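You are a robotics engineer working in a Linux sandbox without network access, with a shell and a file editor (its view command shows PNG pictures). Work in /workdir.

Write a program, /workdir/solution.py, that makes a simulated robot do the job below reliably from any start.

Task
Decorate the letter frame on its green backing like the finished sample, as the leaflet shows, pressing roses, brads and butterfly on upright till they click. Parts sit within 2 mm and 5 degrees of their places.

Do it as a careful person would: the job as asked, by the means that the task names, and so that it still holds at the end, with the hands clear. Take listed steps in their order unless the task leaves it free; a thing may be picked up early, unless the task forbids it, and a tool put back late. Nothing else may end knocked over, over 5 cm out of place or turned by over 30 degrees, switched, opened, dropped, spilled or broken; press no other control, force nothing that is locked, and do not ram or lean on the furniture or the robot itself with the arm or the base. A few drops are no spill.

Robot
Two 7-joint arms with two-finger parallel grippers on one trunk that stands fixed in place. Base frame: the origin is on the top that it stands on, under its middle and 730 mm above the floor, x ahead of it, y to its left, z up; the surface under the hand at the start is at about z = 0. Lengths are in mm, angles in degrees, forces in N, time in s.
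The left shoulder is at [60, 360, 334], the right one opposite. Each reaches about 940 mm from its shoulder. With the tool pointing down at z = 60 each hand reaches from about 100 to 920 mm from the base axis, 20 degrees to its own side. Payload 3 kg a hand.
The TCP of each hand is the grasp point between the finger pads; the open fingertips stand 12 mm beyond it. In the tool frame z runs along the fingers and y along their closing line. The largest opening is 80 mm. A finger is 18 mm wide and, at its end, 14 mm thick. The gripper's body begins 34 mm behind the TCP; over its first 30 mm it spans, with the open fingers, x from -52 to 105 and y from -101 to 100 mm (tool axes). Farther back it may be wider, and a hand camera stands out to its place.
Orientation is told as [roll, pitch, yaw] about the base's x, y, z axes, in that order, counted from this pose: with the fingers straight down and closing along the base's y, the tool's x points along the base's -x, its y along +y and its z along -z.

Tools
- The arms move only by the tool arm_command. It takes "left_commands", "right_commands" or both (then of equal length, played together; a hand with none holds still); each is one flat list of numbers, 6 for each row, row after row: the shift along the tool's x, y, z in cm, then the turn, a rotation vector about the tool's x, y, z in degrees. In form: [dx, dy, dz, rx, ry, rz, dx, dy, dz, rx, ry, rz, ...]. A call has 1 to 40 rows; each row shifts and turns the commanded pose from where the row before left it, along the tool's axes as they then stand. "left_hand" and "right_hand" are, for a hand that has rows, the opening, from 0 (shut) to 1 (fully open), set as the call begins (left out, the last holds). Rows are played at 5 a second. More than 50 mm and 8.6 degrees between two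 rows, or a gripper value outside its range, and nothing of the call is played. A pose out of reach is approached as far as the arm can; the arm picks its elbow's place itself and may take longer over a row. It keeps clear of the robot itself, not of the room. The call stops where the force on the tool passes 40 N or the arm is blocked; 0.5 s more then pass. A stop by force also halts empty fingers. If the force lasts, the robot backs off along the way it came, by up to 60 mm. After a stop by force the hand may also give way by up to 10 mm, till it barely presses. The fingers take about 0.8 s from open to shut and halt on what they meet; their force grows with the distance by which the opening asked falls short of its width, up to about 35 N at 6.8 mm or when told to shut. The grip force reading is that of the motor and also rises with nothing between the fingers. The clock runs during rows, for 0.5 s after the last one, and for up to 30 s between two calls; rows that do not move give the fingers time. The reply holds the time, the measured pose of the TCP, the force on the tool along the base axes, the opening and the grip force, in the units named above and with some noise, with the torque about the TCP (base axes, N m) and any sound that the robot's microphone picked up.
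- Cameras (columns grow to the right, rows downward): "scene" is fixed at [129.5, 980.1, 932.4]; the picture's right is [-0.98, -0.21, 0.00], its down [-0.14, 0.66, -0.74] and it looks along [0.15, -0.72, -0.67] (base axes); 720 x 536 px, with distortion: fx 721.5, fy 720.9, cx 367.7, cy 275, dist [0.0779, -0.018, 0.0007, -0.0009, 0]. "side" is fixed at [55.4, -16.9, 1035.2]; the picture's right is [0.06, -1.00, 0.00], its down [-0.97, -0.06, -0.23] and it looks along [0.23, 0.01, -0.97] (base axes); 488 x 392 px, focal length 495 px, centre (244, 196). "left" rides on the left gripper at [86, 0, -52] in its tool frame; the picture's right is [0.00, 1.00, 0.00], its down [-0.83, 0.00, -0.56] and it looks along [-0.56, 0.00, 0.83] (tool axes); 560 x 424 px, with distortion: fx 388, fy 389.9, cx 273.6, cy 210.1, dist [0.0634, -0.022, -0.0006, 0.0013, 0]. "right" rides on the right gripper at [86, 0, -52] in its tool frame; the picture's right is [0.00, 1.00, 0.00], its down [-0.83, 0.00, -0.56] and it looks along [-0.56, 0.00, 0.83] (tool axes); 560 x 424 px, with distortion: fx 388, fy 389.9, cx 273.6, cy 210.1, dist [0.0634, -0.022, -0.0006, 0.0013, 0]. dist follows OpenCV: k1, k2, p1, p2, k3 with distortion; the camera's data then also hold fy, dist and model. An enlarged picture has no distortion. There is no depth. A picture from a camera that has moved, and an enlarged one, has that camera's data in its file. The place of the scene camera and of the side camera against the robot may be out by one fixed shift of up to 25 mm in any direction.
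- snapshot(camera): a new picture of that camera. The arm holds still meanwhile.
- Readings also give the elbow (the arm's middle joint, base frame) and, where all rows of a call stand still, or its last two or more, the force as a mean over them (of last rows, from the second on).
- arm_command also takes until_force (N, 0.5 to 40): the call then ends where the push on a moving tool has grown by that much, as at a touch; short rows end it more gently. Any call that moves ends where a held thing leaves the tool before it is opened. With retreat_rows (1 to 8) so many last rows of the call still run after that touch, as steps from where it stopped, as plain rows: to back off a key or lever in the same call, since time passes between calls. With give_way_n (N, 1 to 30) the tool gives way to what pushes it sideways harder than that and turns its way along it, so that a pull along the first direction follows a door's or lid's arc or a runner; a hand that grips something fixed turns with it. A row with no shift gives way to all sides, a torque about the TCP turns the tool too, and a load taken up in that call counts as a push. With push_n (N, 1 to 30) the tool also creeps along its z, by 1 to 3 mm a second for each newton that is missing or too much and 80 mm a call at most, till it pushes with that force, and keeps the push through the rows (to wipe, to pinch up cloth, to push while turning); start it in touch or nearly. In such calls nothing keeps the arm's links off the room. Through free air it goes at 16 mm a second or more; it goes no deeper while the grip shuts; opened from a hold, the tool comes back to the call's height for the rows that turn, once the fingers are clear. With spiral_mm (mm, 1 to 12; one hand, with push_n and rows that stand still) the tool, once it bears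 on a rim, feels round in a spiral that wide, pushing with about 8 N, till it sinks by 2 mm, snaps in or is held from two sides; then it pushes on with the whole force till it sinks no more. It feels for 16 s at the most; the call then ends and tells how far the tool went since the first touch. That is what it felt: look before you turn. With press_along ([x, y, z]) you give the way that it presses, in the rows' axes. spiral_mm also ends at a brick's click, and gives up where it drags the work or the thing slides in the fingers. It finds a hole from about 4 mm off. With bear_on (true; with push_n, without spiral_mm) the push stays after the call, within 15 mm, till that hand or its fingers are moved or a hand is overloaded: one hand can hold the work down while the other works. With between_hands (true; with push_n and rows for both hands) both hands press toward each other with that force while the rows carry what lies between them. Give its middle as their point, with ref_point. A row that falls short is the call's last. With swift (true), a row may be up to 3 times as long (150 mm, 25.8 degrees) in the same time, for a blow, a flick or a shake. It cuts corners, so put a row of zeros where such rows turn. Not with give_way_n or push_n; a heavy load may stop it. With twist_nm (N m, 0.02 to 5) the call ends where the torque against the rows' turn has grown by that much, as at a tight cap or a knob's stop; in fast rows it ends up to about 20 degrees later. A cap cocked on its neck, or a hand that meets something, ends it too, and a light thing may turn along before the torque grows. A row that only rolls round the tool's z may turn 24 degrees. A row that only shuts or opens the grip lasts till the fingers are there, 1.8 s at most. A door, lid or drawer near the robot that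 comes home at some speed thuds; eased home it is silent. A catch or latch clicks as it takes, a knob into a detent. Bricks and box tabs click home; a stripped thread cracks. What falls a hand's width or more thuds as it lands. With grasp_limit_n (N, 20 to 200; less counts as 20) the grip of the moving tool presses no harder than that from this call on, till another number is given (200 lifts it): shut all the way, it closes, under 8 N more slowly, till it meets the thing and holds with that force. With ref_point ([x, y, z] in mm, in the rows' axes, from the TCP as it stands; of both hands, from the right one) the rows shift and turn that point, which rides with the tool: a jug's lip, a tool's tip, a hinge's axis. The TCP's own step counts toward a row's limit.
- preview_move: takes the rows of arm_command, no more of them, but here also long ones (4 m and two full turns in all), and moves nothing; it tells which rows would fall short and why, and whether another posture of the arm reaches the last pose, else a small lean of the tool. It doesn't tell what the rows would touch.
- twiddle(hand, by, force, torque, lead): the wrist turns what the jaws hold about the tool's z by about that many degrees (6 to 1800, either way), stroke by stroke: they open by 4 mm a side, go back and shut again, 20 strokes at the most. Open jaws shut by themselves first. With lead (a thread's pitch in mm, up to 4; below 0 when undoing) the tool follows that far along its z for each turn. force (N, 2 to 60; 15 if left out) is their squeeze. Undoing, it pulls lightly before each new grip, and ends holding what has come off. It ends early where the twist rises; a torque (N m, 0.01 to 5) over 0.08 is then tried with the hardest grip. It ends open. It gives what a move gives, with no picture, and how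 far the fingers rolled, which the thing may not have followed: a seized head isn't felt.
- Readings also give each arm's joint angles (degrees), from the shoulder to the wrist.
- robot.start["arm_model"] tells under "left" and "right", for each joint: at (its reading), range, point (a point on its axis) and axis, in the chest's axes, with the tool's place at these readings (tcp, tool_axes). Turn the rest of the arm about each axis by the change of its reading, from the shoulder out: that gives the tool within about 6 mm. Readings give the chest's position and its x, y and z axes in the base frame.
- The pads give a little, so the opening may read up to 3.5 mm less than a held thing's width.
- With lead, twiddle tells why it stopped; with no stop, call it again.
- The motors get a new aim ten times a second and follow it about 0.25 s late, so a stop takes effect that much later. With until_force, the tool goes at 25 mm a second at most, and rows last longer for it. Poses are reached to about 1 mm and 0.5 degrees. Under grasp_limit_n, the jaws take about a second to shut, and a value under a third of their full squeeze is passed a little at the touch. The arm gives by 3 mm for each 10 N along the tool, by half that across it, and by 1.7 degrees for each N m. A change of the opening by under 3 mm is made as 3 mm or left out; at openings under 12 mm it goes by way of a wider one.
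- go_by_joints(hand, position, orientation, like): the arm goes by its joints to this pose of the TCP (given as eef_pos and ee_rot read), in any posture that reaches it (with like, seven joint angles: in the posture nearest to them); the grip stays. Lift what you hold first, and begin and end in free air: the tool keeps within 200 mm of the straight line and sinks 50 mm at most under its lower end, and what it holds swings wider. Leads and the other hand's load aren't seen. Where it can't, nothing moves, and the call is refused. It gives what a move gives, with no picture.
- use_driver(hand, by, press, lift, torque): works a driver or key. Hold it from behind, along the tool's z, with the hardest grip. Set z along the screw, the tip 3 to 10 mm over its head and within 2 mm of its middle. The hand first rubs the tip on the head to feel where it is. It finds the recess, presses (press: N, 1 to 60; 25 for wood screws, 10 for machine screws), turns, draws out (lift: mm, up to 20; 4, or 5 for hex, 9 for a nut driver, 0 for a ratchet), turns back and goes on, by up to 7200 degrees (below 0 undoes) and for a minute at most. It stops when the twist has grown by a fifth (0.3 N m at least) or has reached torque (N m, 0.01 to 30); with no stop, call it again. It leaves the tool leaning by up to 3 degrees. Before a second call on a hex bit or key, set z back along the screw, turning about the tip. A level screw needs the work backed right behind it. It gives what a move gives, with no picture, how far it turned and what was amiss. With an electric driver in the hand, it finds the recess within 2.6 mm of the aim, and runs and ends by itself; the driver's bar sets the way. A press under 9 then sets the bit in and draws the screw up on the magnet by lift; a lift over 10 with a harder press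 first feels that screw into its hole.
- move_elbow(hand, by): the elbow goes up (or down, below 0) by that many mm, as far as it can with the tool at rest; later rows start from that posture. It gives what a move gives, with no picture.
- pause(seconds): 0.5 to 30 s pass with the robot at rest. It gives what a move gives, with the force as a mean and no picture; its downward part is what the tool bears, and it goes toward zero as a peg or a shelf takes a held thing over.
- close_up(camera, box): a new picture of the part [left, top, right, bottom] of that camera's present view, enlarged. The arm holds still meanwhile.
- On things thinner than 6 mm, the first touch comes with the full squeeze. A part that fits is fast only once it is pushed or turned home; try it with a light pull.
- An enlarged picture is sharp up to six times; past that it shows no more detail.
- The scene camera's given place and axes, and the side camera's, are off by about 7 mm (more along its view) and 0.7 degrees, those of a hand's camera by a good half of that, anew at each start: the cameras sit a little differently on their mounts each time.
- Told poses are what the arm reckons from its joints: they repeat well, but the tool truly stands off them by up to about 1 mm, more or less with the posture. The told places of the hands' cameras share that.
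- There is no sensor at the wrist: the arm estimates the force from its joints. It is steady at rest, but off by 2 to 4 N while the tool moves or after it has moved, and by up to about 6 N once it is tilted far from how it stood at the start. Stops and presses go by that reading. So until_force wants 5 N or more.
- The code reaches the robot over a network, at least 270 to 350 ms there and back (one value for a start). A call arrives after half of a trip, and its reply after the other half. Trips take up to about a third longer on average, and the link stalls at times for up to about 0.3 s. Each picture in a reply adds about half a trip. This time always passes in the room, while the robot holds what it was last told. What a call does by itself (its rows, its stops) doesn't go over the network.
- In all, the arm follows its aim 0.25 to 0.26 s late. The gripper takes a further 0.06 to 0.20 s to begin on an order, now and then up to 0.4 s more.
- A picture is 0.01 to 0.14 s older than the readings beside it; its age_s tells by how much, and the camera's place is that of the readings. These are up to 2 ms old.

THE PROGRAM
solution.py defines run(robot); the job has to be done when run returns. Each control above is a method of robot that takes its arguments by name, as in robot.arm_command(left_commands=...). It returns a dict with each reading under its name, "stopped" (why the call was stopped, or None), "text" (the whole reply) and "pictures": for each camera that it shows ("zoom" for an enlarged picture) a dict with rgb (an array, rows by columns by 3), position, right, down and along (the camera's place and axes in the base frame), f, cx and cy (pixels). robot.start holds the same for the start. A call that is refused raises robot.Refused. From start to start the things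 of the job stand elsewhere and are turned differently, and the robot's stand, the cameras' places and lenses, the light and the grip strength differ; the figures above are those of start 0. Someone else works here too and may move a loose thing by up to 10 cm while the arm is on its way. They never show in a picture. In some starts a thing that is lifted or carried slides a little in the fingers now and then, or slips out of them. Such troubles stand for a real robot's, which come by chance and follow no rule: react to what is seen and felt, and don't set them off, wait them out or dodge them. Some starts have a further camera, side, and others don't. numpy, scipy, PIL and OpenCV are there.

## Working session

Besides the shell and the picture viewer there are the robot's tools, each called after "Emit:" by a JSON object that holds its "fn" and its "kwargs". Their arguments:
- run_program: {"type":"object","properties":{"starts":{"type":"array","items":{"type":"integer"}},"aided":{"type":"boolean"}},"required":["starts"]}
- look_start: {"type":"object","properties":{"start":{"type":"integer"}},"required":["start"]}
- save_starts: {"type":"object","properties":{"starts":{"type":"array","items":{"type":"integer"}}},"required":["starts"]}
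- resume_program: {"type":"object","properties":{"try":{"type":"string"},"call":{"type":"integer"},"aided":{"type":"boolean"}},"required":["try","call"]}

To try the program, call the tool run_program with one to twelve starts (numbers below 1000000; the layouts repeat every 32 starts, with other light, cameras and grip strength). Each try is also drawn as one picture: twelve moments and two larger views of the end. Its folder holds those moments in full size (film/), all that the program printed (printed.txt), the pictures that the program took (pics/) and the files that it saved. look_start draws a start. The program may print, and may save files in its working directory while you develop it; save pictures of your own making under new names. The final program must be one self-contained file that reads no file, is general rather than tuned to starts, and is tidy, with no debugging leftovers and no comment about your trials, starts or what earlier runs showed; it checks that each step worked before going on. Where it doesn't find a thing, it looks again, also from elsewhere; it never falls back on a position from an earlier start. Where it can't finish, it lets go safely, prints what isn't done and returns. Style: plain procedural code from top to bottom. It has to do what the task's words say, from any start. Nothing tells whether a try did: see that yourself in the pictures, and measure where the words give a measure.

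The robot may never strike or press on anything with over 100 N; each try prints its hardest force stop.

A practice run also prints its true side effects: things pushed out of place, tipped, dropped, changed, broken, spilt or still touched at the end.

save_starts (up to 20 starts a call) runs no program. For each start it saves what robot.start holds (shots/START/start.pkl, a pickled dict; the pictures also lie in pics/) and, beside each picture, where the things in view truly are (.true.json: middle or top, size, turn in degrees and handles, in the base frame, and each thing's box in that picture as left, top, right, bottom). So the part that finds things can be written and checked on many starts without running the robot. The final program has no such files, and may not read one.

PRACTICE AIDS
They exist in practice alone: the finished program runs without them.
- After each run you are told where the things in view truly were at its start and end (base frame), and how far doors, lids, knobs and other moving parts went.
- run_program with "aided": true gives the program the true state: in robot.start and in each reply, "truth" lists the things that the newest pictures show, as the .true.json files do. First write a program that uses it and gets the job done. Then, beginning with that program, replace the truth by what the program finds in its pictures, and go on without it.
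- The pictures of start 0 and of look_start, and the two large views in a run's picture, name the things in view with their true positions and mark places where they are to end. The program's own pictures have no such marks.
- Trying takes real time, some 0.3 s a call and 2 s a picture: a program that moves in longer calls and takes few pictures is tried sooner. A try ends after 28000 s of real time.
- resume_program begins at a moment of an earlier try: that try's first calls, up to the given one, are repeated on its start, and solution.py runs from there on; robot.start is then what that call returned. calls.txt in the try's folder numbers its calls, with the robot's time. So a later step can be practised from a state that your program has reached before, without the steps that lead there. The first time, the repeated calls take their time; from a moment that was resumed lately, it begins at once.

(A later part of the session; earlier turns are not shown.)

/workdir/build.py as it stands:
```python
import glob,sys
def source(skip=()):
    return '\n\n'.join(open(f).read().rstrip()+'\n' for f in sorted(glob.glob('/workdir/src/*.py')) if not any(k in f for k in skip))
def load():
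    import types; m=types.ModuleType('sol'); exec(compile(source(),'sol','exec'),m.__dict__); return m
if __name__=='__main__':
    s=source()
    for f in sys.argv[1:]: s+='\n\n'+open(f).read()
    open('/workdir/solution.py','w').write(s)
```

```bash
cd /workdir && cat src/30_pictures* src/35_edges* src/45_fitting*
```

```text
# ---------------------------------------------------------------- pictures

CAMERA_PLACE = np.array([86.0, 0.0, -52.0])
CAMERA_AXES = np.array([[0, 1, 0], [-1, 0, 0], [0, 0, 1]]) @ turn(1, 34.26)
FINGER_BLOCKS = [(-0.3, 15.5, -10, 13), (8, 22, -22, -6), (13, 29, -40, -16)]


def view_of(picture, fix, cast, tcp, opening):
    """A picture with its camera's corrected place, the slopes of its colours and what the fingers hide."""
    R = twist(twist_of(np.array([picture[k] for k in ("right", "down", "along")], float).T @ CAMERA_AXES))
    view = SimpleNamespace(rgb=picture["rgb"], f=picture["f"], centre=np.array([picture["cx"], picture["cy"]]),
                           tool=(tcp, R), opening=opening, cast=cast, directions=None)
    view.tones = cv2.GaussianBlur(np.log(view.rgb.astype(np.float32) + 20), (0, 0), 0.9)
    view.slopes = [cv2.Sobel(view.tones, -1, dx, 1 - dx, scale=1 / 8) for dx in (1, 0)]
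    view.grain = 0.008 + 1.5 * np.median(norm(view.slopes[0], axis=2))
    correct(view, fix)
    view.hidden = np.zeros(view.rgb.shape[:2], np.uint8)
    for side in (-1, 1):
        for inner, outer, back, front in FINGER_BLOCKS:
            block = [(x, side * (opening / 2 + y), z) for x in (-10, 10) for y in (inner, outer) for z in (back, front)]
            cv2.fillConvexPoly(view.hidden, cv2.convexHull(project(view, block @ R.T + tcp).astype(np.int32)), 1)
    return view


def correct(view, fix):
    """Applies a camera's mounting error: a shift and a turn, both in its own axes."""
    p, R = view.tool
    view.position = p + R @ (CAMERA_PLACE + fix[:3] @ CAMERA_AXES)
    view.axes = twist(fix[3:]).T @ CAMERA_AXES @ R.T


def project(view, points):
    q = (points - view.position) @ view.axes.T
    return q[..., :2] / np.maximum(q[..., 2:], 1) * view.f + view.centre


def on_level(view, pixels, z):
    """Where the rays through these pixels meet a level plane."""
    rays = (pixels - view.centre) / view.f @ view.axes[:2] + view.axes[2]
    return view.position + rays * (z - view.position[2]) / rays[..., 2:]


def sample(image, pixels):
    """The image's values at a table of pixel places; zero outside it."""
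    return cv2.remap(image, pixels.astype(np.float32), None, cv2.INTER_LINEAR)


def in_picture(view, pixels, margin=2):
    return ((pixels > margin) & (pixels < np.array(view.rgb.shape[1::-1]) - 1 - margin)).all(-1)


def photograph(job, hand, point=None, size=None):
    """A picture by a hand's camera: its whole view, or enlarged to show so many mm round a point."""
    box = np.array([0.0, 0, 560, 420])
    if point is not None:
        p, R = pose(job, hand)
        q = CAMERA_AXES @ (R.T @ (point - p) - CAMERA_PLACE)
        lens, fix = job.lens[hand], job.fix[hand]
        q = twist(fix[3:]).T @ (q - fix[:3])
        half = np.clip(size / 2 * lens["f"] / q[2], 35, 210) * np.array([4 / 3, 1])
        middle = np.clip(q[:2] / q[2] * lens["f"] + [lens["cx"], lens["cy"]], half, [560, 424] - half)
        box = np.clip(np.r_[middle - half, middle + half], 0, [560, 424, 560, 424])
    picture = job.robot.close_up(camera=hand, box=box.tolist())["pictures"]["zoom"]
    return view_of(picture, job.fix[hand], job.cast[hand], pose(job, hand)[0], opening_now(job, hand))


def viewpoint(point, yaw, lean, slant, distance):
    """The tool's pose from which its camera sees a point from that far, slanted that much from the vertical."""
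    R = tool_axes(yaw, lean)
    return point + distance * turn(2, yaw) @ turn(1, -slant) @ UP - R @ CAMERA_PLACE, R


def sight_is_blocked(hand, posture, p, R, point):
    """Whether the arm's own upper links, or either column, stand between its camera and a point."""
    line, balls = np.linspace(p + R @ CAMERA_PLACE, point, 16), ARM_BALLS[ARM_BALLS[:, 0] <= 3]
    gap = ball_gaps(ball_centres(hand, posture, balls), balls[:, 4], line[None], np.zeros(16))[0]
    return gap < 12 or foot_distance(line[:-2]).min() < min(foot_distance(point), 0) - 10


def stand_to_see(job, hands, point, stances, yaws=range(0, 360, 30)):
    """Takes a camera to the handiest of these stances (lean, slant, distance; the first is liked best)."""
    choices = []
    for hand in hands:
        for rank, stance in enumerate(stances):
            for yaw in yaws:
                p, R = viewpoint(point, yaw, *stance)
                if min(room_distance(job, p), column_distance(hand, p)) > 15:
                    J, cost = best_posture(job, hand, p, R, joints_now(job, hand), CRUISE_FLOOR)
                    cost += 10 * (cost < 20 and sight_is_blocked(hand, J, p, R, point))
                    choices.append((cost + 1.5 * rank, hand, yaw, J, p, R))
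            if choices and min(c[0] for c in choices) < 1.5 * rank + 2.5:
                break
    for cost, hand, yaw, J, p, R in sorted(choices, key=lambda c: c[0])[:6]:
        if cost < 20:
            try:
                go_to(job, hand, p, R, J)
                return hand, yaw
            except Setback as trouble:
                print(f"Trying another viewpoint: {trouble}")
    raise Setback("no viewpoint can be reached")
# ---------------------------------------------------------------- edges

def ring(corners, z=None, step=1.2):
    """Evenly spaced points along a closed outline, each with its tangent (six numbers a row)."""
    corners = np.array(corners, float)
    if z is not None:
        corners = np.c_[corners, np.full(len(corners), z)]
    closed = np.r_[corners, corners[:1]]
    run = np.r_[0, np.cumsum(norm(np.diff(closed, axis=0), axis=1))]
    at = (np.arange(max(int(run[-1] / step), 12)) + 0.5) / max(int(run[-1] / step), 12) * run[-1]
    before, here, after = (np.stack([np.interp(at + d, run, c, period=run[-1]) for c in closed.T], 1) for d in (-0.4, 0, 0.4))
    return np.c_[here, unit(after - before)]


def with_tangents(points):
    return np.c_[points, unit(np.gradient(points, axis=0))]


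def rectangle(width, height, u=0.0, v=0.0):
    return np.array([[-1, -1], [1, -1], [1, 1], [-1, 1]]) * [width / 2, height / 2] + [u, v]


def circle(radius, u=0.0, v=0.0, count=36):
    a = np.arange(count) * 2 * np.pi / count
    return radius * np.c_[np.cos(a), np.sin(a)] + [u, v]


def carried(lines, p, R):
    """Points with tangents, taken from a part's axes to the base's."""
    return np.c_[lines[:, :3] @ R.T + p, lines[:, 3:6] @ R.T]


def traced(view, lines):
    """Where outline points fall in a picture, their outward normals there, and the pixels per mm."""
    pixels = project(view, lines[:, :3])
    normals = unit(project(view, lines[:, :3] + 0.2 * lines[:, 3:6]) - pixels)[:, ::-1] * [-1, 1]
    return pixels, normals, view.f / np.maximum((lines[:, :3] - view.position) @ view.axes[2], 1)


def edge_profiles(view, pixels, normals, scale, offsets):
    """How steeply the colour changes across the outline, at these offsets in mm from each of its points."""
    places = pixels[:, None] + normals[:, None] * (offsets * scale[:, None])[..., None]
    gx, gy = (sample(slope, places) for slope in view.slopes)
    nx, ny = normals[:, None, None, 0], normals[:, None, None, 1]
    across, along = norm(gx * nx + gy * ny, axis=-1), norm(gy * nx - gx * ny, axis=-1)
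    return np.maximum(across - along, 0) * in_picture(view, places)


def strongest_edges(view, lines, reach):
    """For each outline point: its pixel, its normal in mm per pixel, the offset of the best edge, and whether there is one."""
    pixels, normals, scale = traced(view, lines)
    offsets = np.linspace(-reach, reach, 41)
    profile = edge_profiles(view, pixels, normals, scale, offsets)
    best, peak = profile.argmax(1), profile.max(1)
    crest = np.maximum(profile - 0.6 * peak[:, None], 0) * (abs(offsets - offsets[best, None]) < 2.5 / scale[:, None])
    found = (peak > 0.025) & (best > 0) & (best < 40) & in_picture(view, pixels)
    return pixels, normals / scale[:, None], crest @ offsets / (crest.sum(1) + 1e-9), found


def behind_fingers(view, pixels):
    x, y = np.clip(pixels, 0, [559, 419]).astype(int).T
    return view.hidden[y, x] > 0


def mosaic(views, centre, size, z, cell):
    """A plan of the table at one level, and where it was seen: rows run along x and columns along y."""
    x, y = (c + np.arange(-s / 2, s / 2, cell) for c, s in zip(centre, size))
    places = np.stack(np.broadcast_arrays(x[:, None], y, float(z)), -1)
    plans = []
    for view in views:
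        pixels = project(view, places)
        seen = in_picture(view, pixels) & (sample(view.hidden, pixels) == 0)
        plans.append((sample(view.tones, pixels), seen))
    return places, plans


BACKING_LINES = np.r_[ring(rectangle(84, 120, 0, 4), 0, 2.5), ring(rectangle(179.7, 219.7), 0, 4)]


def spot_backing(views):
    """The backing's rough place and turn, from its yellow-green colour."""
    places, plans = mosaic(views, (330, -30), (460, 1200), 14, 2)
    yellow = np.max([np.where(seen, tones[..., 1] - tones[..., 2], -1) for tones, seen in plans], 0)
    level = cv2.blur(yellow, (70, 70))
    peak = np.unravel_index(level.argmax(), level.shape)
    mask = cv2.morphologyEx(np.uint8(yellow > level.max() - 0.22), cv2.MORPH_OPEN, np.ones((25, 25)))
    labels = cv2.connectedComponents(mask)[1]
    middle, sides, angle = cv2.minAreaRect(places[labels == labels[peak]][:, :2].astype(np.float32))
    if not labels[peak] or abs(max(sides) - 220) > 35 or abs(min(sides) - 180) > 35:
        raise Setback("the backing is not in sight")
    return np.array([*middle, 14.0]), turn(2, angle + 90 * (sides[0] > sides[1]))


def finger_lines(view):
    """The fingers' ends and the edges of their metal backs, where the camera sees them."""
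    ends = [((8.3, 2, 10.2), (8.3, 12, 10.2)), ((9, 9.1, -3), (9, 9.1, 7)), ((9, 13.95, -3), (9, 13.95, 7))]
    lines = [(np.linspace(*end, 12) + [0, view.opening / 2, 0]) * [1, side, 1] for end in ends for side in (1, -1)]
    return carried(np.concatenate([with_tangents(line) for line in lines]), *view.tool)


def calibrate(views, p, R):
    """A camera's mounting error and the backing's pose, from several pictures of the backing and the fingers."""
    def lines(view, x):
        return np.r_[carried(BACKING_LINES, p + x[6:9], R @ turn(2, x[9])), finger_lines(view)]

    x = np.zeros(10)
    for reach in (9, 6, 3, 2, 1.2, 0.8):
        matches = []
        for view in views:
            correct(view, x[:6])
            pixels, normals, offsets, found = strongest_edges(view, lines(view, x), reach)
            on_finger = np.arange(len(pixels)) >= len(BACKING_LINES)
            matches.append((pixels, normals, offsets, found * np.where(on_finger, 3 * (reach < 3), ~behind_fingers(view, pixels))))

        def misfit(x):
            gaps = [x[:6] * [0.03, 0.03, 0.03, 0.2, 0.2, 0.2]]
            for view, (pixels, normals, offsets, weights) in zip(views, matches):
                correct(view, x[:6])
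                gap = ((project(view, lines(view, x)[:, :3]) - pixels) * normals).sum(1) - offsets
                gaps.append((gap * weights)[weights > 0])
            return np.concatenate(gaps)

        x = least_squares(misfit, x, loss="cauchy", f_scale=max(reach / 4, 0.4)).x
        agreement = (abs(misfit(x)) < 0.5).sum() / (len(views) * len(pixels))
    return x[:6], (p + x[6:9], R @ turn(2, x[9])), agreement
# ---------------------------------------------------------------- fitting forms to pictures

FINE_STEPS = (0.8, 0.6, 0.6, 0.4, 0.4, 0.3, 0.3)


def paint(canvas, shape, pixels, value=1):
    """Fills a part's picture, given where its points fall."""
    fine = np.int32(np.clip(pixels, -4000, 4000) * 16)
    for span, convex in shape.pieces:
        cv2.fillPoly(canvas, [cv2.convexHull(fine[span]) if convex else fine[span]], value, shift=4)
    return canvas


def expected_edges(view, shape, p, R, detail=260):
    """The edges that a part shows in a picture: pixels, normals and depths. A large board shows only its top's lines."""
    facing = unit(view.position - p) @ R[:, 2]
    lines = carried(shape.top if facing > 0.3 else shape.under if facing < -0.15 else shape.top[:0], p, R)
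    if shape.radius > 100:
        marks, across, scale = traced(view, carried(shape.top, p, R))
        return marks, across, view.f / scale
    points = shape.cloud @ R.T + p
    pixels = project(view, points)
    zoom = (detail - 6) / np.ptp(pixels, axis=0).max()
    corner = pixels.min(0) - 3 / zoom
    canvas = paint(np.zeros((detail, detail), np.uint8), shape, (pixels - corner) * zoom)
    contour = max(cv2.findContours(canvas, cv2.RETR_EXTERNAL, cv2.CHAIN_APPROX_NONE)[0], key=len)[:, 0] / zoom + corner
    near = contour[(np.arange(0, len(contour), 2 + detail // 60)[:, None] + np.arange(-3, 4)) % len(contour)]
    rim, normals = near[:, 2:5].mean(1), unit(near[:, 4:].sum(1) - near[:, :3].sum(1))[:, ::-1] * [-1, 1]
    nearest = ((pixels * pixels).sum(1) - 2 * rim @ pixels.T).argmin(1)
    marks, across, _ = traced(view, lines)
    depths = (np.r_[points[nearest], lines[:, :3]] - view.position) @ view.axes[2]
    return np.r_[rim, marks], np.r_[normals, across], np.maximum(depths, 1)


def edge_worth(view, steepness):
    return steepness ** 2 / (steepness ** 2 + view.grain ** 2)


def nearby_edges(view, pixels, normals, scale, spread):
    """The offset in mm from each expected point to the edges near it, and how well one of them suits (0 to 1)."""
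    offsets = np.linspace(-2.6, 2.6, 15 + 2 * int(6 * spread)) * spread
    profile = edge_profiles(view, pixels, normals, scale, offsets)
    before, here, after = profile[:, :-2], profile[:, 1:-1], profile[:, 2:]
    crest = (here > before) & (here >= after)
    places = offsets[1:-1] + crest * (offsets[1] - offsets[0]) * (after - before) / (4 * here - 2 * before - 2 * after + 1e-9)
    weights = crest * edge_worth(view, here) * np.exp(-0.5 * (places / spread) ** 2)
    pull = weights * np.sqrt(here) + 1e-12
    return (pull * places).sum(1) / pull.sum(1), weights.max(1)


def refine(views, shape, p, R, firmness, spreads=(1.5, 1.5, 1, 1, 0.6, 0.6, 0.4, 0.4, 0.3, 0.3), axes=np.eye(3)):
    """Moves a part's pose until its edges lie on those of the pictures; gives the pose and the share of edges found.

    Firmness tells how strongly its middle and its turn keep to where they began, along and about each of the axes.
    """
    middle = first_middle = p + R @ shape.middle
    weighing = np.kron(np.eye(2), axes) * firmness
    first_axes, hold = R, weighing @ weighing.T
    for spread in spreads:
        stiffness, push, found = hold.copy(), hold @ np.r_[first_middle - middle, twist_of(first_axes @ R.T)], []
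        for view in views:
            pixels, normals, depths = expected_edges(view, shape, middle - R @ shape.middle, R)
            scale = view.f / depths
            offsets, worth = nearby_edges(view, pixels, normals, scale, max(spread, 1.2 / scale.mean()))
            seen = in_picture(view, pixels) & ~behind_fingers(view, pixels)
            rays = np.c_[(pixels - view.centre) / view.f, np.ones(len(pixels))]
            across = np.c_[normals, -(normals * rays[:, :2]).sum(1)] @ view.axes
            arms = view.position + depths[:, None] * rays @ view.axes - middle
            slopes = np.c_[across, np.radians(np.cross(arms, across))]
            weighted = slopes.T * seen * worth / (worth + 0.25)
            stiffness, push = stiffness + weighted @ slopes, push + weighted @ offsets
            found.append(worth[seen].sum() / max(seen.sum(), min(0.3 * len(seen), 60)))
        step = np.linalg.solve(stiffness + np.diag([0.3, 0.3, 0.3, 0.003, 0.003, 0.003]), push)
        middle, R = middle + step[:3], twist(step[3:]) @ R
    return middle - R @ shape.middle, R, np.mean(found)
```

```bash
cd /workdir && cat src/50_spotting* src/55_search*
```

```text
# ---------------------------------------------------------------- telling which part lies how

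def direction_maps(view):
    """For eight directions of an edge's normal, how good such an edge is at each pixel."""
    if view.directions is None:
        gx, gy = view.slopes
        xx, xy, yy = ((a * b).sum(2) for a, b in ((gx, gx), (gx, gy), (gy, gy)))
        worth = edge_worth(view, np.sqrt(xx + yy)) * (view.hidden == 0)
        cos, sin = (xx - yy) / (xx + yy + 1e-9), 2 * xy / (xx + yy + 1e-9)
        view.directions = [np.float32(worth * (0.5 + 0.5 * (cos * np.cos(a) + sin * np.sin(a))) ** 4) for a in np.arange(8) * np.pi / 4]
    return view.directions


def resting(shape, R, point):
    """The origin of a part that is turned like this and rests with its middle over a point of a level surface."""
    p = point - R @ shape.middle
    p[2] = point[2] - (shape.cloud @ R[2]).min()
    return p


def scan(view, shape, turns, point, reach, keep=3):
    """The likeliest poses of a part that rests within reach of a point, turned in one of these ways."""
    scale = view.f / ((point - view.position) @ view.axes[2])
    cell = max(scale * (0.3 + shape.radius / 24), 1.0)
    span, pad = int(reach * scale / cell) + 1, int((reach + 1.5 * shape.radius + 20) * scale / cell) + 3
    corner = project(view, point) - pad * cell
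    width = np.ones((int(cell * 0.8) * 2 + 1,) * 2, np.uint8)
    shrink = np.array([[cell, 0, corner[0]], [0, cell, corner[1]]])
    maps = [cv2.warpAffine(cv2.dilate(m, width), shrink, (2 * pad, 2 * pad), flags=cv2.WARP_INVERSE_MAP) for m in direction_maps(view)]
    maps = np.array([cv2.GaussianBlur(m, (0, 0), 0.6) - 0.7 * cv2.blur(m, (9, 9)) for m in maps])
    windows = np.lib.stride_tricks.sliding_window_view(maps, (2 * span + 1,) * 2, (1, 2))
    ranked = []
    for R in turns:
        p = resting(shape, R, point)
        pixels, normals, _ = expected_edges(view, shape, p, R, 70)
        x, y = np.clip(np.rint((pixels - corner) / cell).astype(int) - span, 0, windows.shape[1] - 1).T
        votes = windows[np.rint(heading(normals.T) / 22.5).astype(int) % 8, y, x].mean(0)
        shift = (np.array(np.unravel_index(votes.argmax(), votes.shape))[::-1] - span) * cell
        middle = p + R @ shape.middle
        ranked.append((votes.max(), p + on_level(view, project(view, middle) + shift, middle[2]) - middle, R))
    return [(p, R) for _, p, R in sorted(ranked, key=lambda r: -r[0])[:keep]]


def ways_to_lie(kind, tipped):
    """The turns in which a kind of part may rest: on its underside, or tipped over."""
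    spec = KINDS[kind]
    if not tipped:
        return turn(2, np.arange(0, spec.period, np.clip(260 / spec.shape.radius, 3, 12)))
    return [turn(2, yaw) @ turn(0, tilt) @ turn(2, spin) for tilt in spec.tipped for yaw in range(0, 360, 15)
            for spin in range(0, spec.period, 18 if tilt < 80 else 360)]


def outline_of(view, shape, p, R):
    """A mask of where a part shows in a picture."""
    return paint(np.zeros_like(view.hidden), shape, project(view, shape.cloud @ R.T + p))


def without(view, parts, margin=2.0):
    """The same picture with these parts, and so many mm round them, counted as hidden."""
    hidden = view.hidden.copy()
    for part in parts:
        depth = (part.p - view.position) @ view.axes[2]
        if depth > 40:
            width = 2 * int(margin * view.f / depth + 0.5) + 1
            hidden |= cv2.dilate(outline_of(view, SHAPES[part.kind], part.p, part.R), np.ones((width, width), np.uint8))
    return SimpleNamespace(**{**vars(view), "hidden": hidden, "directions": None})


def tint_under(view, mask):
    """How much redder and how much bluer than green a picture is under a mask."""
    tone = np.log(np.add(cv2.mean(view.rgb, cv2.erode(mask, None) & ~view.hidden)[:3], 4))
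    return tone[::2] - tone[1] - view.cast


def ink_on_underside(view, p, R):
    """How much of the ring round a brad's hole, which should be plain, is much darker than the rest."""
    places = np.concatenate([at_heights(circle(radius, count=24), 0)[0] for radius in (3.8, 5, 6.2, 7.4)]) @ R.T + p
    pixels = project(view, places)
    tones = sample(view.tones[..., 0], pixels[None])[0][in_picture(view, pixels) & ~behind_fingers(view, pixels)]
    return np.mean(tones < np.median(tones) - 0.4) if len(tones) else 0.0


def appraise(view, kind, p, R):
    """A guess at a part, with the share of its edges that show, how far its colour is off, and its merit.

    Any straight edge looks much like a brad on its rim, and any disc like one upside down, so these need more proof.
    """
    shape = SHAPES[kind]
    pixels, normals, depths = expected_edges(view, shape, p, R)
    scale = view.f / depths
    worth = nearby_edges(view, pixels, normals, scale, max(0.35, 1.2 / scale.mean()))[1]
    apart = norm(pixels[:, None] - pixels, axis=2) / scale.mean()
    length = 2.5 * (1 + shape.radius / 40) / np.exp(-0.5 * (apart / (1 + shape.radius / 40)) ** 2).sum(1)
    seen = length * (in_picture(view, pixels) & ~behind_fingers(view, pixels))
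    off = norm(tint_under(view, outline_of(view, shape, p, R)) - KINDS[kind].tint)
    share = seen @ worth / max(seen.sum(), min(0.6 * length.sum(), 250))
    facing, on_rim = unit(view.position - p) @ R[:, 2], "brad" in kind and abs(R[2, 2]) < 0.35
    merit = seen.sum() * (share - 0.3 - 6 * max(off - (0.15 if on_rim else 0.08), 0) ** 2) - 6 * on_rim
    if len(shape.under) and facing < -0.45:
        merit -= 10 * max(0.6 - worth[-len(HOLE):].mean(), 0) / 0.6
    if "brad" in kind and facing < -0.15:
        merit -= 120 * ink_on_underside(view, p, R)
    return SimpleNamespace(kind=kind, p=p, R=R, share=share, off=off, merit=merit)


def guess_near(view, kind, p, R):
    """The appraised pose in which a kind of part suits the picture best, starting from a rough one."""
    first = 1 + SHAPES[kind].radius / 30
    p, R, _ = refine([view], SHAPES[kind], p, R, [0, 0, 1, 0.06, 0.06, 0], (first, first, 1, 1, 0.6, 0.6, 0.4, 0.3, 0.3))
    return appraise(view, kind, p, R)


def merit_of(part):
    return part.merit


def spot_frame(view):
    """The frame, found by its grey-blue colour even where only some of it shows; None if it is not there."""
    places, [(tones, seen)] = mosaic([view], on_level(view, view.centre, 14)[:2], (900, 900), 14, 3)
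    tones = cv2.blur(tones, (3, 3))
    likeness = seen * np.clip(2 - norm(tones[..., ::2] - tones[..., 1:2] - view.cast - KINDS["frame"].tint, axis=2) / 0.08, -1, 1)
    cells = np.stack(np.meshgrid(*[np.arange(-150, 151, 3)] * 2, indexing="ij"), -1)
    matches = []
    for yaw in range(0, 180, 3):
        q = cells @ turn(2, yaw)[:2, :2]
        border = within(q, 164, 204) & ~within(q, 76, 112)
        match = cv2.filter2D(np.float32(likeness), -1, np.float32(1.3 * border - 0.3 * within(q, 194, 234)), borderType=0)
        matches.append((match.max(), yaw, places[np.unravel_index(match.argmax(), match.shape)] - 8 * UP))
    _, yaw, p = max(matches, key=lambda match: match[0])
    fits = [refine([view], SHAPES["frame"], p, turn(2, yaw + flip), [0, 0, 0.5, 0.5, 0.5, 0], (6, 5, 4, 3, 2, 1.5, 1, 1, 0.6, 0.4))
            for flip in (0, 180)]
    best = max((appraise(view, "frame", p, R) for p, R, _ in fits), key=merit_of)
    return best if best.share > 0.55 and best.off < 0.2 and best.merit > 80 else None


def face_of_brad(view, brad):
    """A tipped brad's outline is much the same from both ends, so its letter or its hole has to tell which way it faces."""
    shape, middle = SHAPES[brad.kind], middle_of(brad)
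    guesses = [brad]
    for flip in (0, 180):
        turns = [brad.R @ turn(0, flip) @ turn(2, spin) for spin in range(0, 360, 15)]
        rough = sorted((appraise(view, brad.kind, middle - R @ shape.middle, R) for R in turns), key=merit_of)
        guesses += [guess_near(view, brad.kind, guess.p, guess.R) for guess in rough[-3:]]
    return max(guesses, key=merit_of)


def identify(view, kinds, point, reach):
    """The part of one of these kinds that lies within reach of a point; None if nothing suits."""
    def tried(kinds, tipped):
        return [guess_near(view, kind, p, R) for kind in kinds if KINDS[kind].tipped or not tipped
                for p, R in scan(view, SHAPES[kind], ways_to_lie(kind, tipped), point, reach + 0.7 * SHAPES[kind].radius)]

    best = max(tried(kinds, False), key=merit_of)
    sure = best.share > 0.7 and best.off < 0.15
    tipped = tried([best.kind] if sure else kinds, True)
    brads = [guess for guess in tipped if "brad" in guess.kind and tilt_of(guess.R) > 45 and guess.share > 0.6 and guess.off < 0.4]
    tipped += [face_of_brad(view, brad) for brad in sorted(brads, key=lambda brad: brad.off - brad.share)[:2]]
    best = max([best] + tipped, key=merit_of)
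    return best if best.share > 0.42 and best.merit > 13 else None


def measure(views, part):
    """Settles a part's pose from two pictures, trying the depths and turns that one picture leaves in doubt."""
    shape, middle = SHAPES[part.kind], middle_of(part)
    starts = [(middle + depth * unit(views[0].position - middle), part.R, FINE_STEPS) for depth in (0, 3, -3, 6, -6)]
    turns = [part.R]
    if "brad" in part.kind:
        turns += [part.R @ turn(2, 180)]
    elif not KINDS[part.kind].waist:
        turns += [twist(12 * np.array(axis)) @ part.R for axis in ((1, 0, 0), (-1, 0, 0), (0, 1, 0), (0, -1, 0))]
    fits = []
    for start, R, steps in starts + [(middle, R, (2.5, 2, 1.5, 1) + FINE_STEPS) for R in turns]:
        p, R, _ = refine(views, shape, start - R @ shape.middle, R, [0, 0, 0.1, 0.02, 0.02, 0], steps)
        fits.append([appraise(view, part.kind, p, R) for view in views])
    best = max(fits, key=lambda fit: sum(map(merit_of, fit)))
    part.p, part.R = best[0].p, best[0].R
    return np.mean([guess.share for guess in best])
# ---------------------------------------------------------------- looking round

SMALL_KINDS = [kind for kind in KINDS if kind != "frame"]
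OVERVIEW = [(34, 0, 430), (20, 14, 400), (45, -11, 400)]
NEARER = [(34, 0, 300), (45, -11, 300), (15, 19, 300)]
PIXELS = np.stack(np.meshgrid(np.arange(560), np.arange(420)), -1)


def backing_axes(job, points):
    return (points - job.backing.p) @ job.backing.R


def level_at(job, points, margin=0.0):
    """The height of the table, the mat, the backing in its jig or the frame under each point."""
    q, m = backing_axes(job, points), 2 * margin
    level = np.where(within(q, 196 + m, 236 + m), 14.0, 6.0 * within(q, 720 + m, 320 + m, 0, -20))
    if job.seats[0].part:
        level[within(q, 164 + m, 204 + m) & ~within(q, 76 - m, 112 - m, 0, 4)] = 22.0
    return level


def grounded(job, point):
    return np.r_[point[:2], level_at(job, point[None])]


def seated_parts(job):
    return [seat.part for seat in job.seats if seat.part]


def find_backing(job):
    """Finds the backing roughly, from above."""
    views = []
    for hand, y, yaw in (("left", -30, 0), ("right", -150, 30), ("left", 150, -30)):
        try:
            stand_to_see(job, [hand], np.array([320.0, y, 0]), OVERVIEW, [yaw, yaw - 30, yaw + 30])
            views.append(photograph(job, hand))
            job.backing.p, job.backing.R = spot_backing(views)
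            return
        except Setback as trouble:
            print(f"Looking for the backing again: {trouble}")
    raise Setback("the backing was not found")


def calibrate_hand(job, hand):
    """Looks at the backing from five sides to learn the camera's mounting and colour cast, and the arm's offset."""
    views = []
    for yaws, stance in (([-90, -75, -105], (30, 0, 300)), ([-60, -75, -90, -45], (0, 40, 200)), ([0, 15, -15], (0, 34, 200)),
                         ([60, 75, 90, 45], (0, 40, 200)), ([90, 75, 60], (30, 0, 220))):
        try:
            stand_to_see(job, [hand], job.backing.p, [stance], np.add(yaws, 35 * MIRROR[hand]))
            views.append(photograph(job, hand))
        except Setback as trouble:
            print(f"One view of the backing is left out: {trouble}")
    fits = [calibrate(views, job.backing.p, job.backing.R @ turn(2, flip)) for flip in (0, 180) if len(views) > 2]
    fix, (p, R), agreement = max(fits, key=lambda fit: fit[2], default=(None, (None, None), 0))
    if agreement < 0.5:
        raise Setback(f"the {hand} camera could not be calibrated")
    orange = shape_of([], at_heights(rectangle(76, 112, 0, 4), 0))
    for view in views:
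        correct(view, fix)
    job.cast[hand] += np.median([tint_under(view, outline_of(view, orange, p, R)) for view in views], 0) - ORANGE_TINT
    job.fix[hand], job.backing.R = fix, R
    if not job.calibrated:
        job.backing.p = np.r_[p[:2], 14.0]
    job.bias[hand] += job.backing.p - p
    job.aim[hand] = (job.aim[hand][0] + job.backing.p - p, job.aim[hand][1])
    job.calibrated.append(hand)


def open_table(job, view):
    """A mask of where a picture shows the table, short of the display and the robot's feet."""
    places = on_level(view, PIXELS, 8)
    free = (view.hidden == 0) & (room_distance(job, places) > 2) & (places[..., 0] > -40) & in_picture(view, PIXELS, 10)
    for z in (8, 70):
        free &= foot_distance(on_level(view, PIXELS, z)) > -8 - z / 3
    return free


def busy_spots(view):
    """For each pixel, how much the picture round it changes in every direction, as it does at a small part."""
    tones = cv2.GaussianBlur(np.log(cv2.medianBlur(view.rgb, 5).astype(np.float32) + 20), (0, 0), 1.4)
    gx, gy = (cv2.Sobel(tones, -1, dx, 1 - dx, scale=1 / 8) for dx in (1, 0))
    size = (gx * gx + gy * gy).sum(2) + 0.025 ** 2
    xx, xy, yy = (cv2.GaussianBlur((a * b).sum(2) / size, (0, 0), 5) for a, b in ((gx, gx), (gx, gy), (gy, gy)))
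    return (xx + yy) / 2 - np.hypot((xx - yy) / 2, xy)


def middle_of(part):
    return part.p + part.R @ SHAPES[part.kind].middle


def covers(part, point):
    q = (point - part.p) @ part.R
    if part.kind == "frame":
        return within(q, 170, 210) and not within(q, 66, 102, 0, 4)
    return norm((point - middle_of(part))[:2]) < 0.6 * SHAPES[part.kind].radius + 3


def footprint(part, centre):
    """A plan of a part in cells of a millimetre, round a point."""
    shape = SHAPES[part.kind]
    return paint(np.zeros((300, 300), np.uint8), shape, (shape.cloud @ part.R.T + part.p - centre)[:, :2] + 150)


def exclude_each_other(a, b):
    """Whether two guesses claim the same spot. Two clear ones of different kinds may lie side by side."""
    if a.kind == b.kind == "frame":
        return True
    if not covers(a, middle_of(b)) and not covers(b, middle_of(a)):
        return False
    first, second = footprint(a, a.p), footprint(b, a.p)
    return a.kind == b.kind or min(a.share, b.share) < 0.55 or (first & second).sum() > 0.2 * min(first.sum(), second.sum())


def note_part(job, part):
    """Adds a part to the loose ones, unless a likelier one is known in the same place."""
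    if any(norm(middle_of(other) - middle_of(part)) < 7 for other in seated_parts(job)[1:]):
        return
    rivals = [other for other in job.loose if exclude_each_other(part, other)]
    if all(other.merit < part.merit for other in rivals):
        for rival in rivals:
            forget(job, rival)
        job.loose.append(part)


def on_work(job, points):
    return within(backing_axes(job, points), 212, 252)


def in_the_open(job, point):
    """Whether a part can lie here, short of the display and the robot's feet."""
    return room_distance(job, point) > 6 and foot_distance(point) > (-12 if point[0] > 100 else 15)


def loose_of(job, kind):
    return [part for part in job.loose if part.kind == kind]


def shortage(job, kind):
    """How many more parts of a kind are needed than are known."""
    return sum(seat.kind == kind and not seat.part for seat in job.seats) - len(loose_of(job, kind))


def survey(job, hand, wanted):
    """Finds the loose parts in a hand camera's present view, enlarging every spot that is not yet explained.

    If one kind is wanted, the work is searched too, and the search ends with the first part of that kind.
    """
    view = photograph(job, hand)
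    known = len(loose_of(job, wanted))
    frame = None if job.seats[0].part else spot_frame(view)
    if frame and within(backing_axes(job, frame.p), 1000, 560):
        note_part(job, frame)
    places = on_level(view, PIXELS, 12)
    spots = busy_spots(view) * open_table(job, view)
    spots *= spots > 0.24
    if wanted:
        spots *= (without(view, seated_parts(job)[1:], 3).hidden == 0) / (1 + norm(places - job.lost_at, axis=2) / 150)
    else:
        spots *= ~on_work(job, places)
    for _ in range(30):
        spots[without(view, job.loose, 9).hidden > 0] = 0
        if spots.max() == 0 or len(loose_of(job, wanted)) > known:
            return
        peak = np.array(np.unravel_index(spots.argmax(), spots.shape)[::-1])
        point = grounded(job, on_level(view, peak, 12))
        point = grounded(job, on_level(view, peak, point[2] + 6))
        kinds = [wanted] if wanted in SMALL_KINDS and on_work(job, point) else SMALL_KINDS
        part = identify(without(photograph(job, hand, point, 130), job.loose), kinds, point, 12)
        clear = part and (part.share > 0.76 or part.share > 0.52 and part.merit > 23)
        if part and in_the_open(job, middle_of(part)) and (clear or not on_work(job, point)):
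            note_part(job, part)
        cv2.circle(spots, peak.tolist(), 3 if part and not covers(part, point) else 12, 0, -1)


def look_over(job, hands, point, stances, yaws, wanted=None):
    try:
        survey(job, stand_to_see(job, hands, point, stances, yaws)[0], wanted)
    except Setback as trouble:
        print(f"One look over the table is left out: {trouble}")


def sweep(job, hand):
    """Looks over a hand's half of the table."""
    for side in (345, 115):
        point = np.array([300.0, job.backing.p[1] - MIRROR[hand] * side, 0])
        look_over(job, [hand], point, OVERVIEW, MIRROR[hand] * np.array([90, 75, 105, -90]))


def loose_part(job, kind):
    """The loose part of a kind to take next.

    While too few are known it looks where one was just lost, then at the parts that may have been mistaken, and then all over.
    """
    def look(point, stances):
        look_over(job, job.calibrated, point, stances, job.random.integers(0, 360, 8), kind)

    if job.lost_at is not None:
        for stances in (OVERVIEW, NEARER):
            if shortage(job, kind) > 0:
                look(job.lost_at, stances)
    doubtful = sorted((part for part in job.loose if shortage(job, part.kind) < 0), key=merit_of)
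    for part in doubtful[:6]:
        if shortage(job, kind) > 0:
            lose(job, part, part.p)
            look(job.lost_at, NEARER)
    places = [np.array([x, job.backing.p[1] + y, 0]) for x in (170, 420) for y in (-450, -220, 0, 220, 450)]
    for place in sorted(places, key=lambda place: place[0] if job.lost_at is None else norm(place - job.lost_at)):
        if shortage(job, kind) > 0:
            job.lost_at = place
            look(place, NEARER)
    job.lost_at = None
    return max(loose_of(job, kind), key=lambda part: (on_work(job, part.p), part.merit), default=None)


def carry_work(job, base, p, R):
    """Gives the backing or the frame a new pose, and takes the rest of the work along."""
    origin, turned = base.p, turn(2, heading(R[:, 0]) - heading(base.R[:, 0]))
    for part in [job.backing] + seated_parts(job):
        part.p, part.R = p + turned @ (part.p - origin), turned @ part.R


def fit_board(job, board, views, reach):
    """The pose of the backing or the frame in these pictures, past whatever sits on it; and the share of its edges seen."""
    views = [without(view, [part for part in seated_parts(job) if part is not board]) for view in views]
    p, R = np.r_[board.p[:2], 14.0], turn(2, heading(board.R[:, 0]))
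    return refine(views, SHAPES[board.kind], p, R, [0.3, 0.3, 10, 50, 50, 0.3], (reach, reach, 1.5, 1, 1, 0.6, 0.4, 0.4))


def locate_work(job, views, reach):
    """Measures the work anew, as the arm now stands; tells whether it shows where it should."""
    base = job.seats[0].part or job.backing
    p, R, share = fit_board(job, base, views, reach)
    if share > 0.35:
        carry_work(job, base, p, R)
    return share > 0.35


def find_work(job):
    """Finds the work anew from above, in case it has been shifted."""
    hand = stand_to_see(job, job.calibrated, job.backing.p, OVERVIEW)[0]
    view = photograph(job, hand)
    frame = spot_frame(without(view, job.loose)) if job.seats[0].part else None
    if frame:
        carry_work(job, job.seats[0].part, np.r_[frame.p[:2], 14.0], turn(2, heading(frame.R[:, 0])))
    locate_work(job, [view], 4)
```

```bash
cd /workdir && python3 build.py dev_head.py && python3 -c "import ast;ast.parse(open('solution.py').read())" && cat > chk.sh <<'E'
#!/bin/bash
for d in runs/$1_start*; do echo "== $d $(tail -1 $d/log.txt | cut -c1-150)"; grep -h "Setback\|leant\|MISSING\|no click\|Traceback\|^nudge" $d/log.txt | cut -c1-140 | head -${2:-12}; grep "^SEAT" $d/log.txt | tail -1 | grep -o " t [0-9.]*"; done
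E
chmod +x chk.sh
```

```text
(no output)
```

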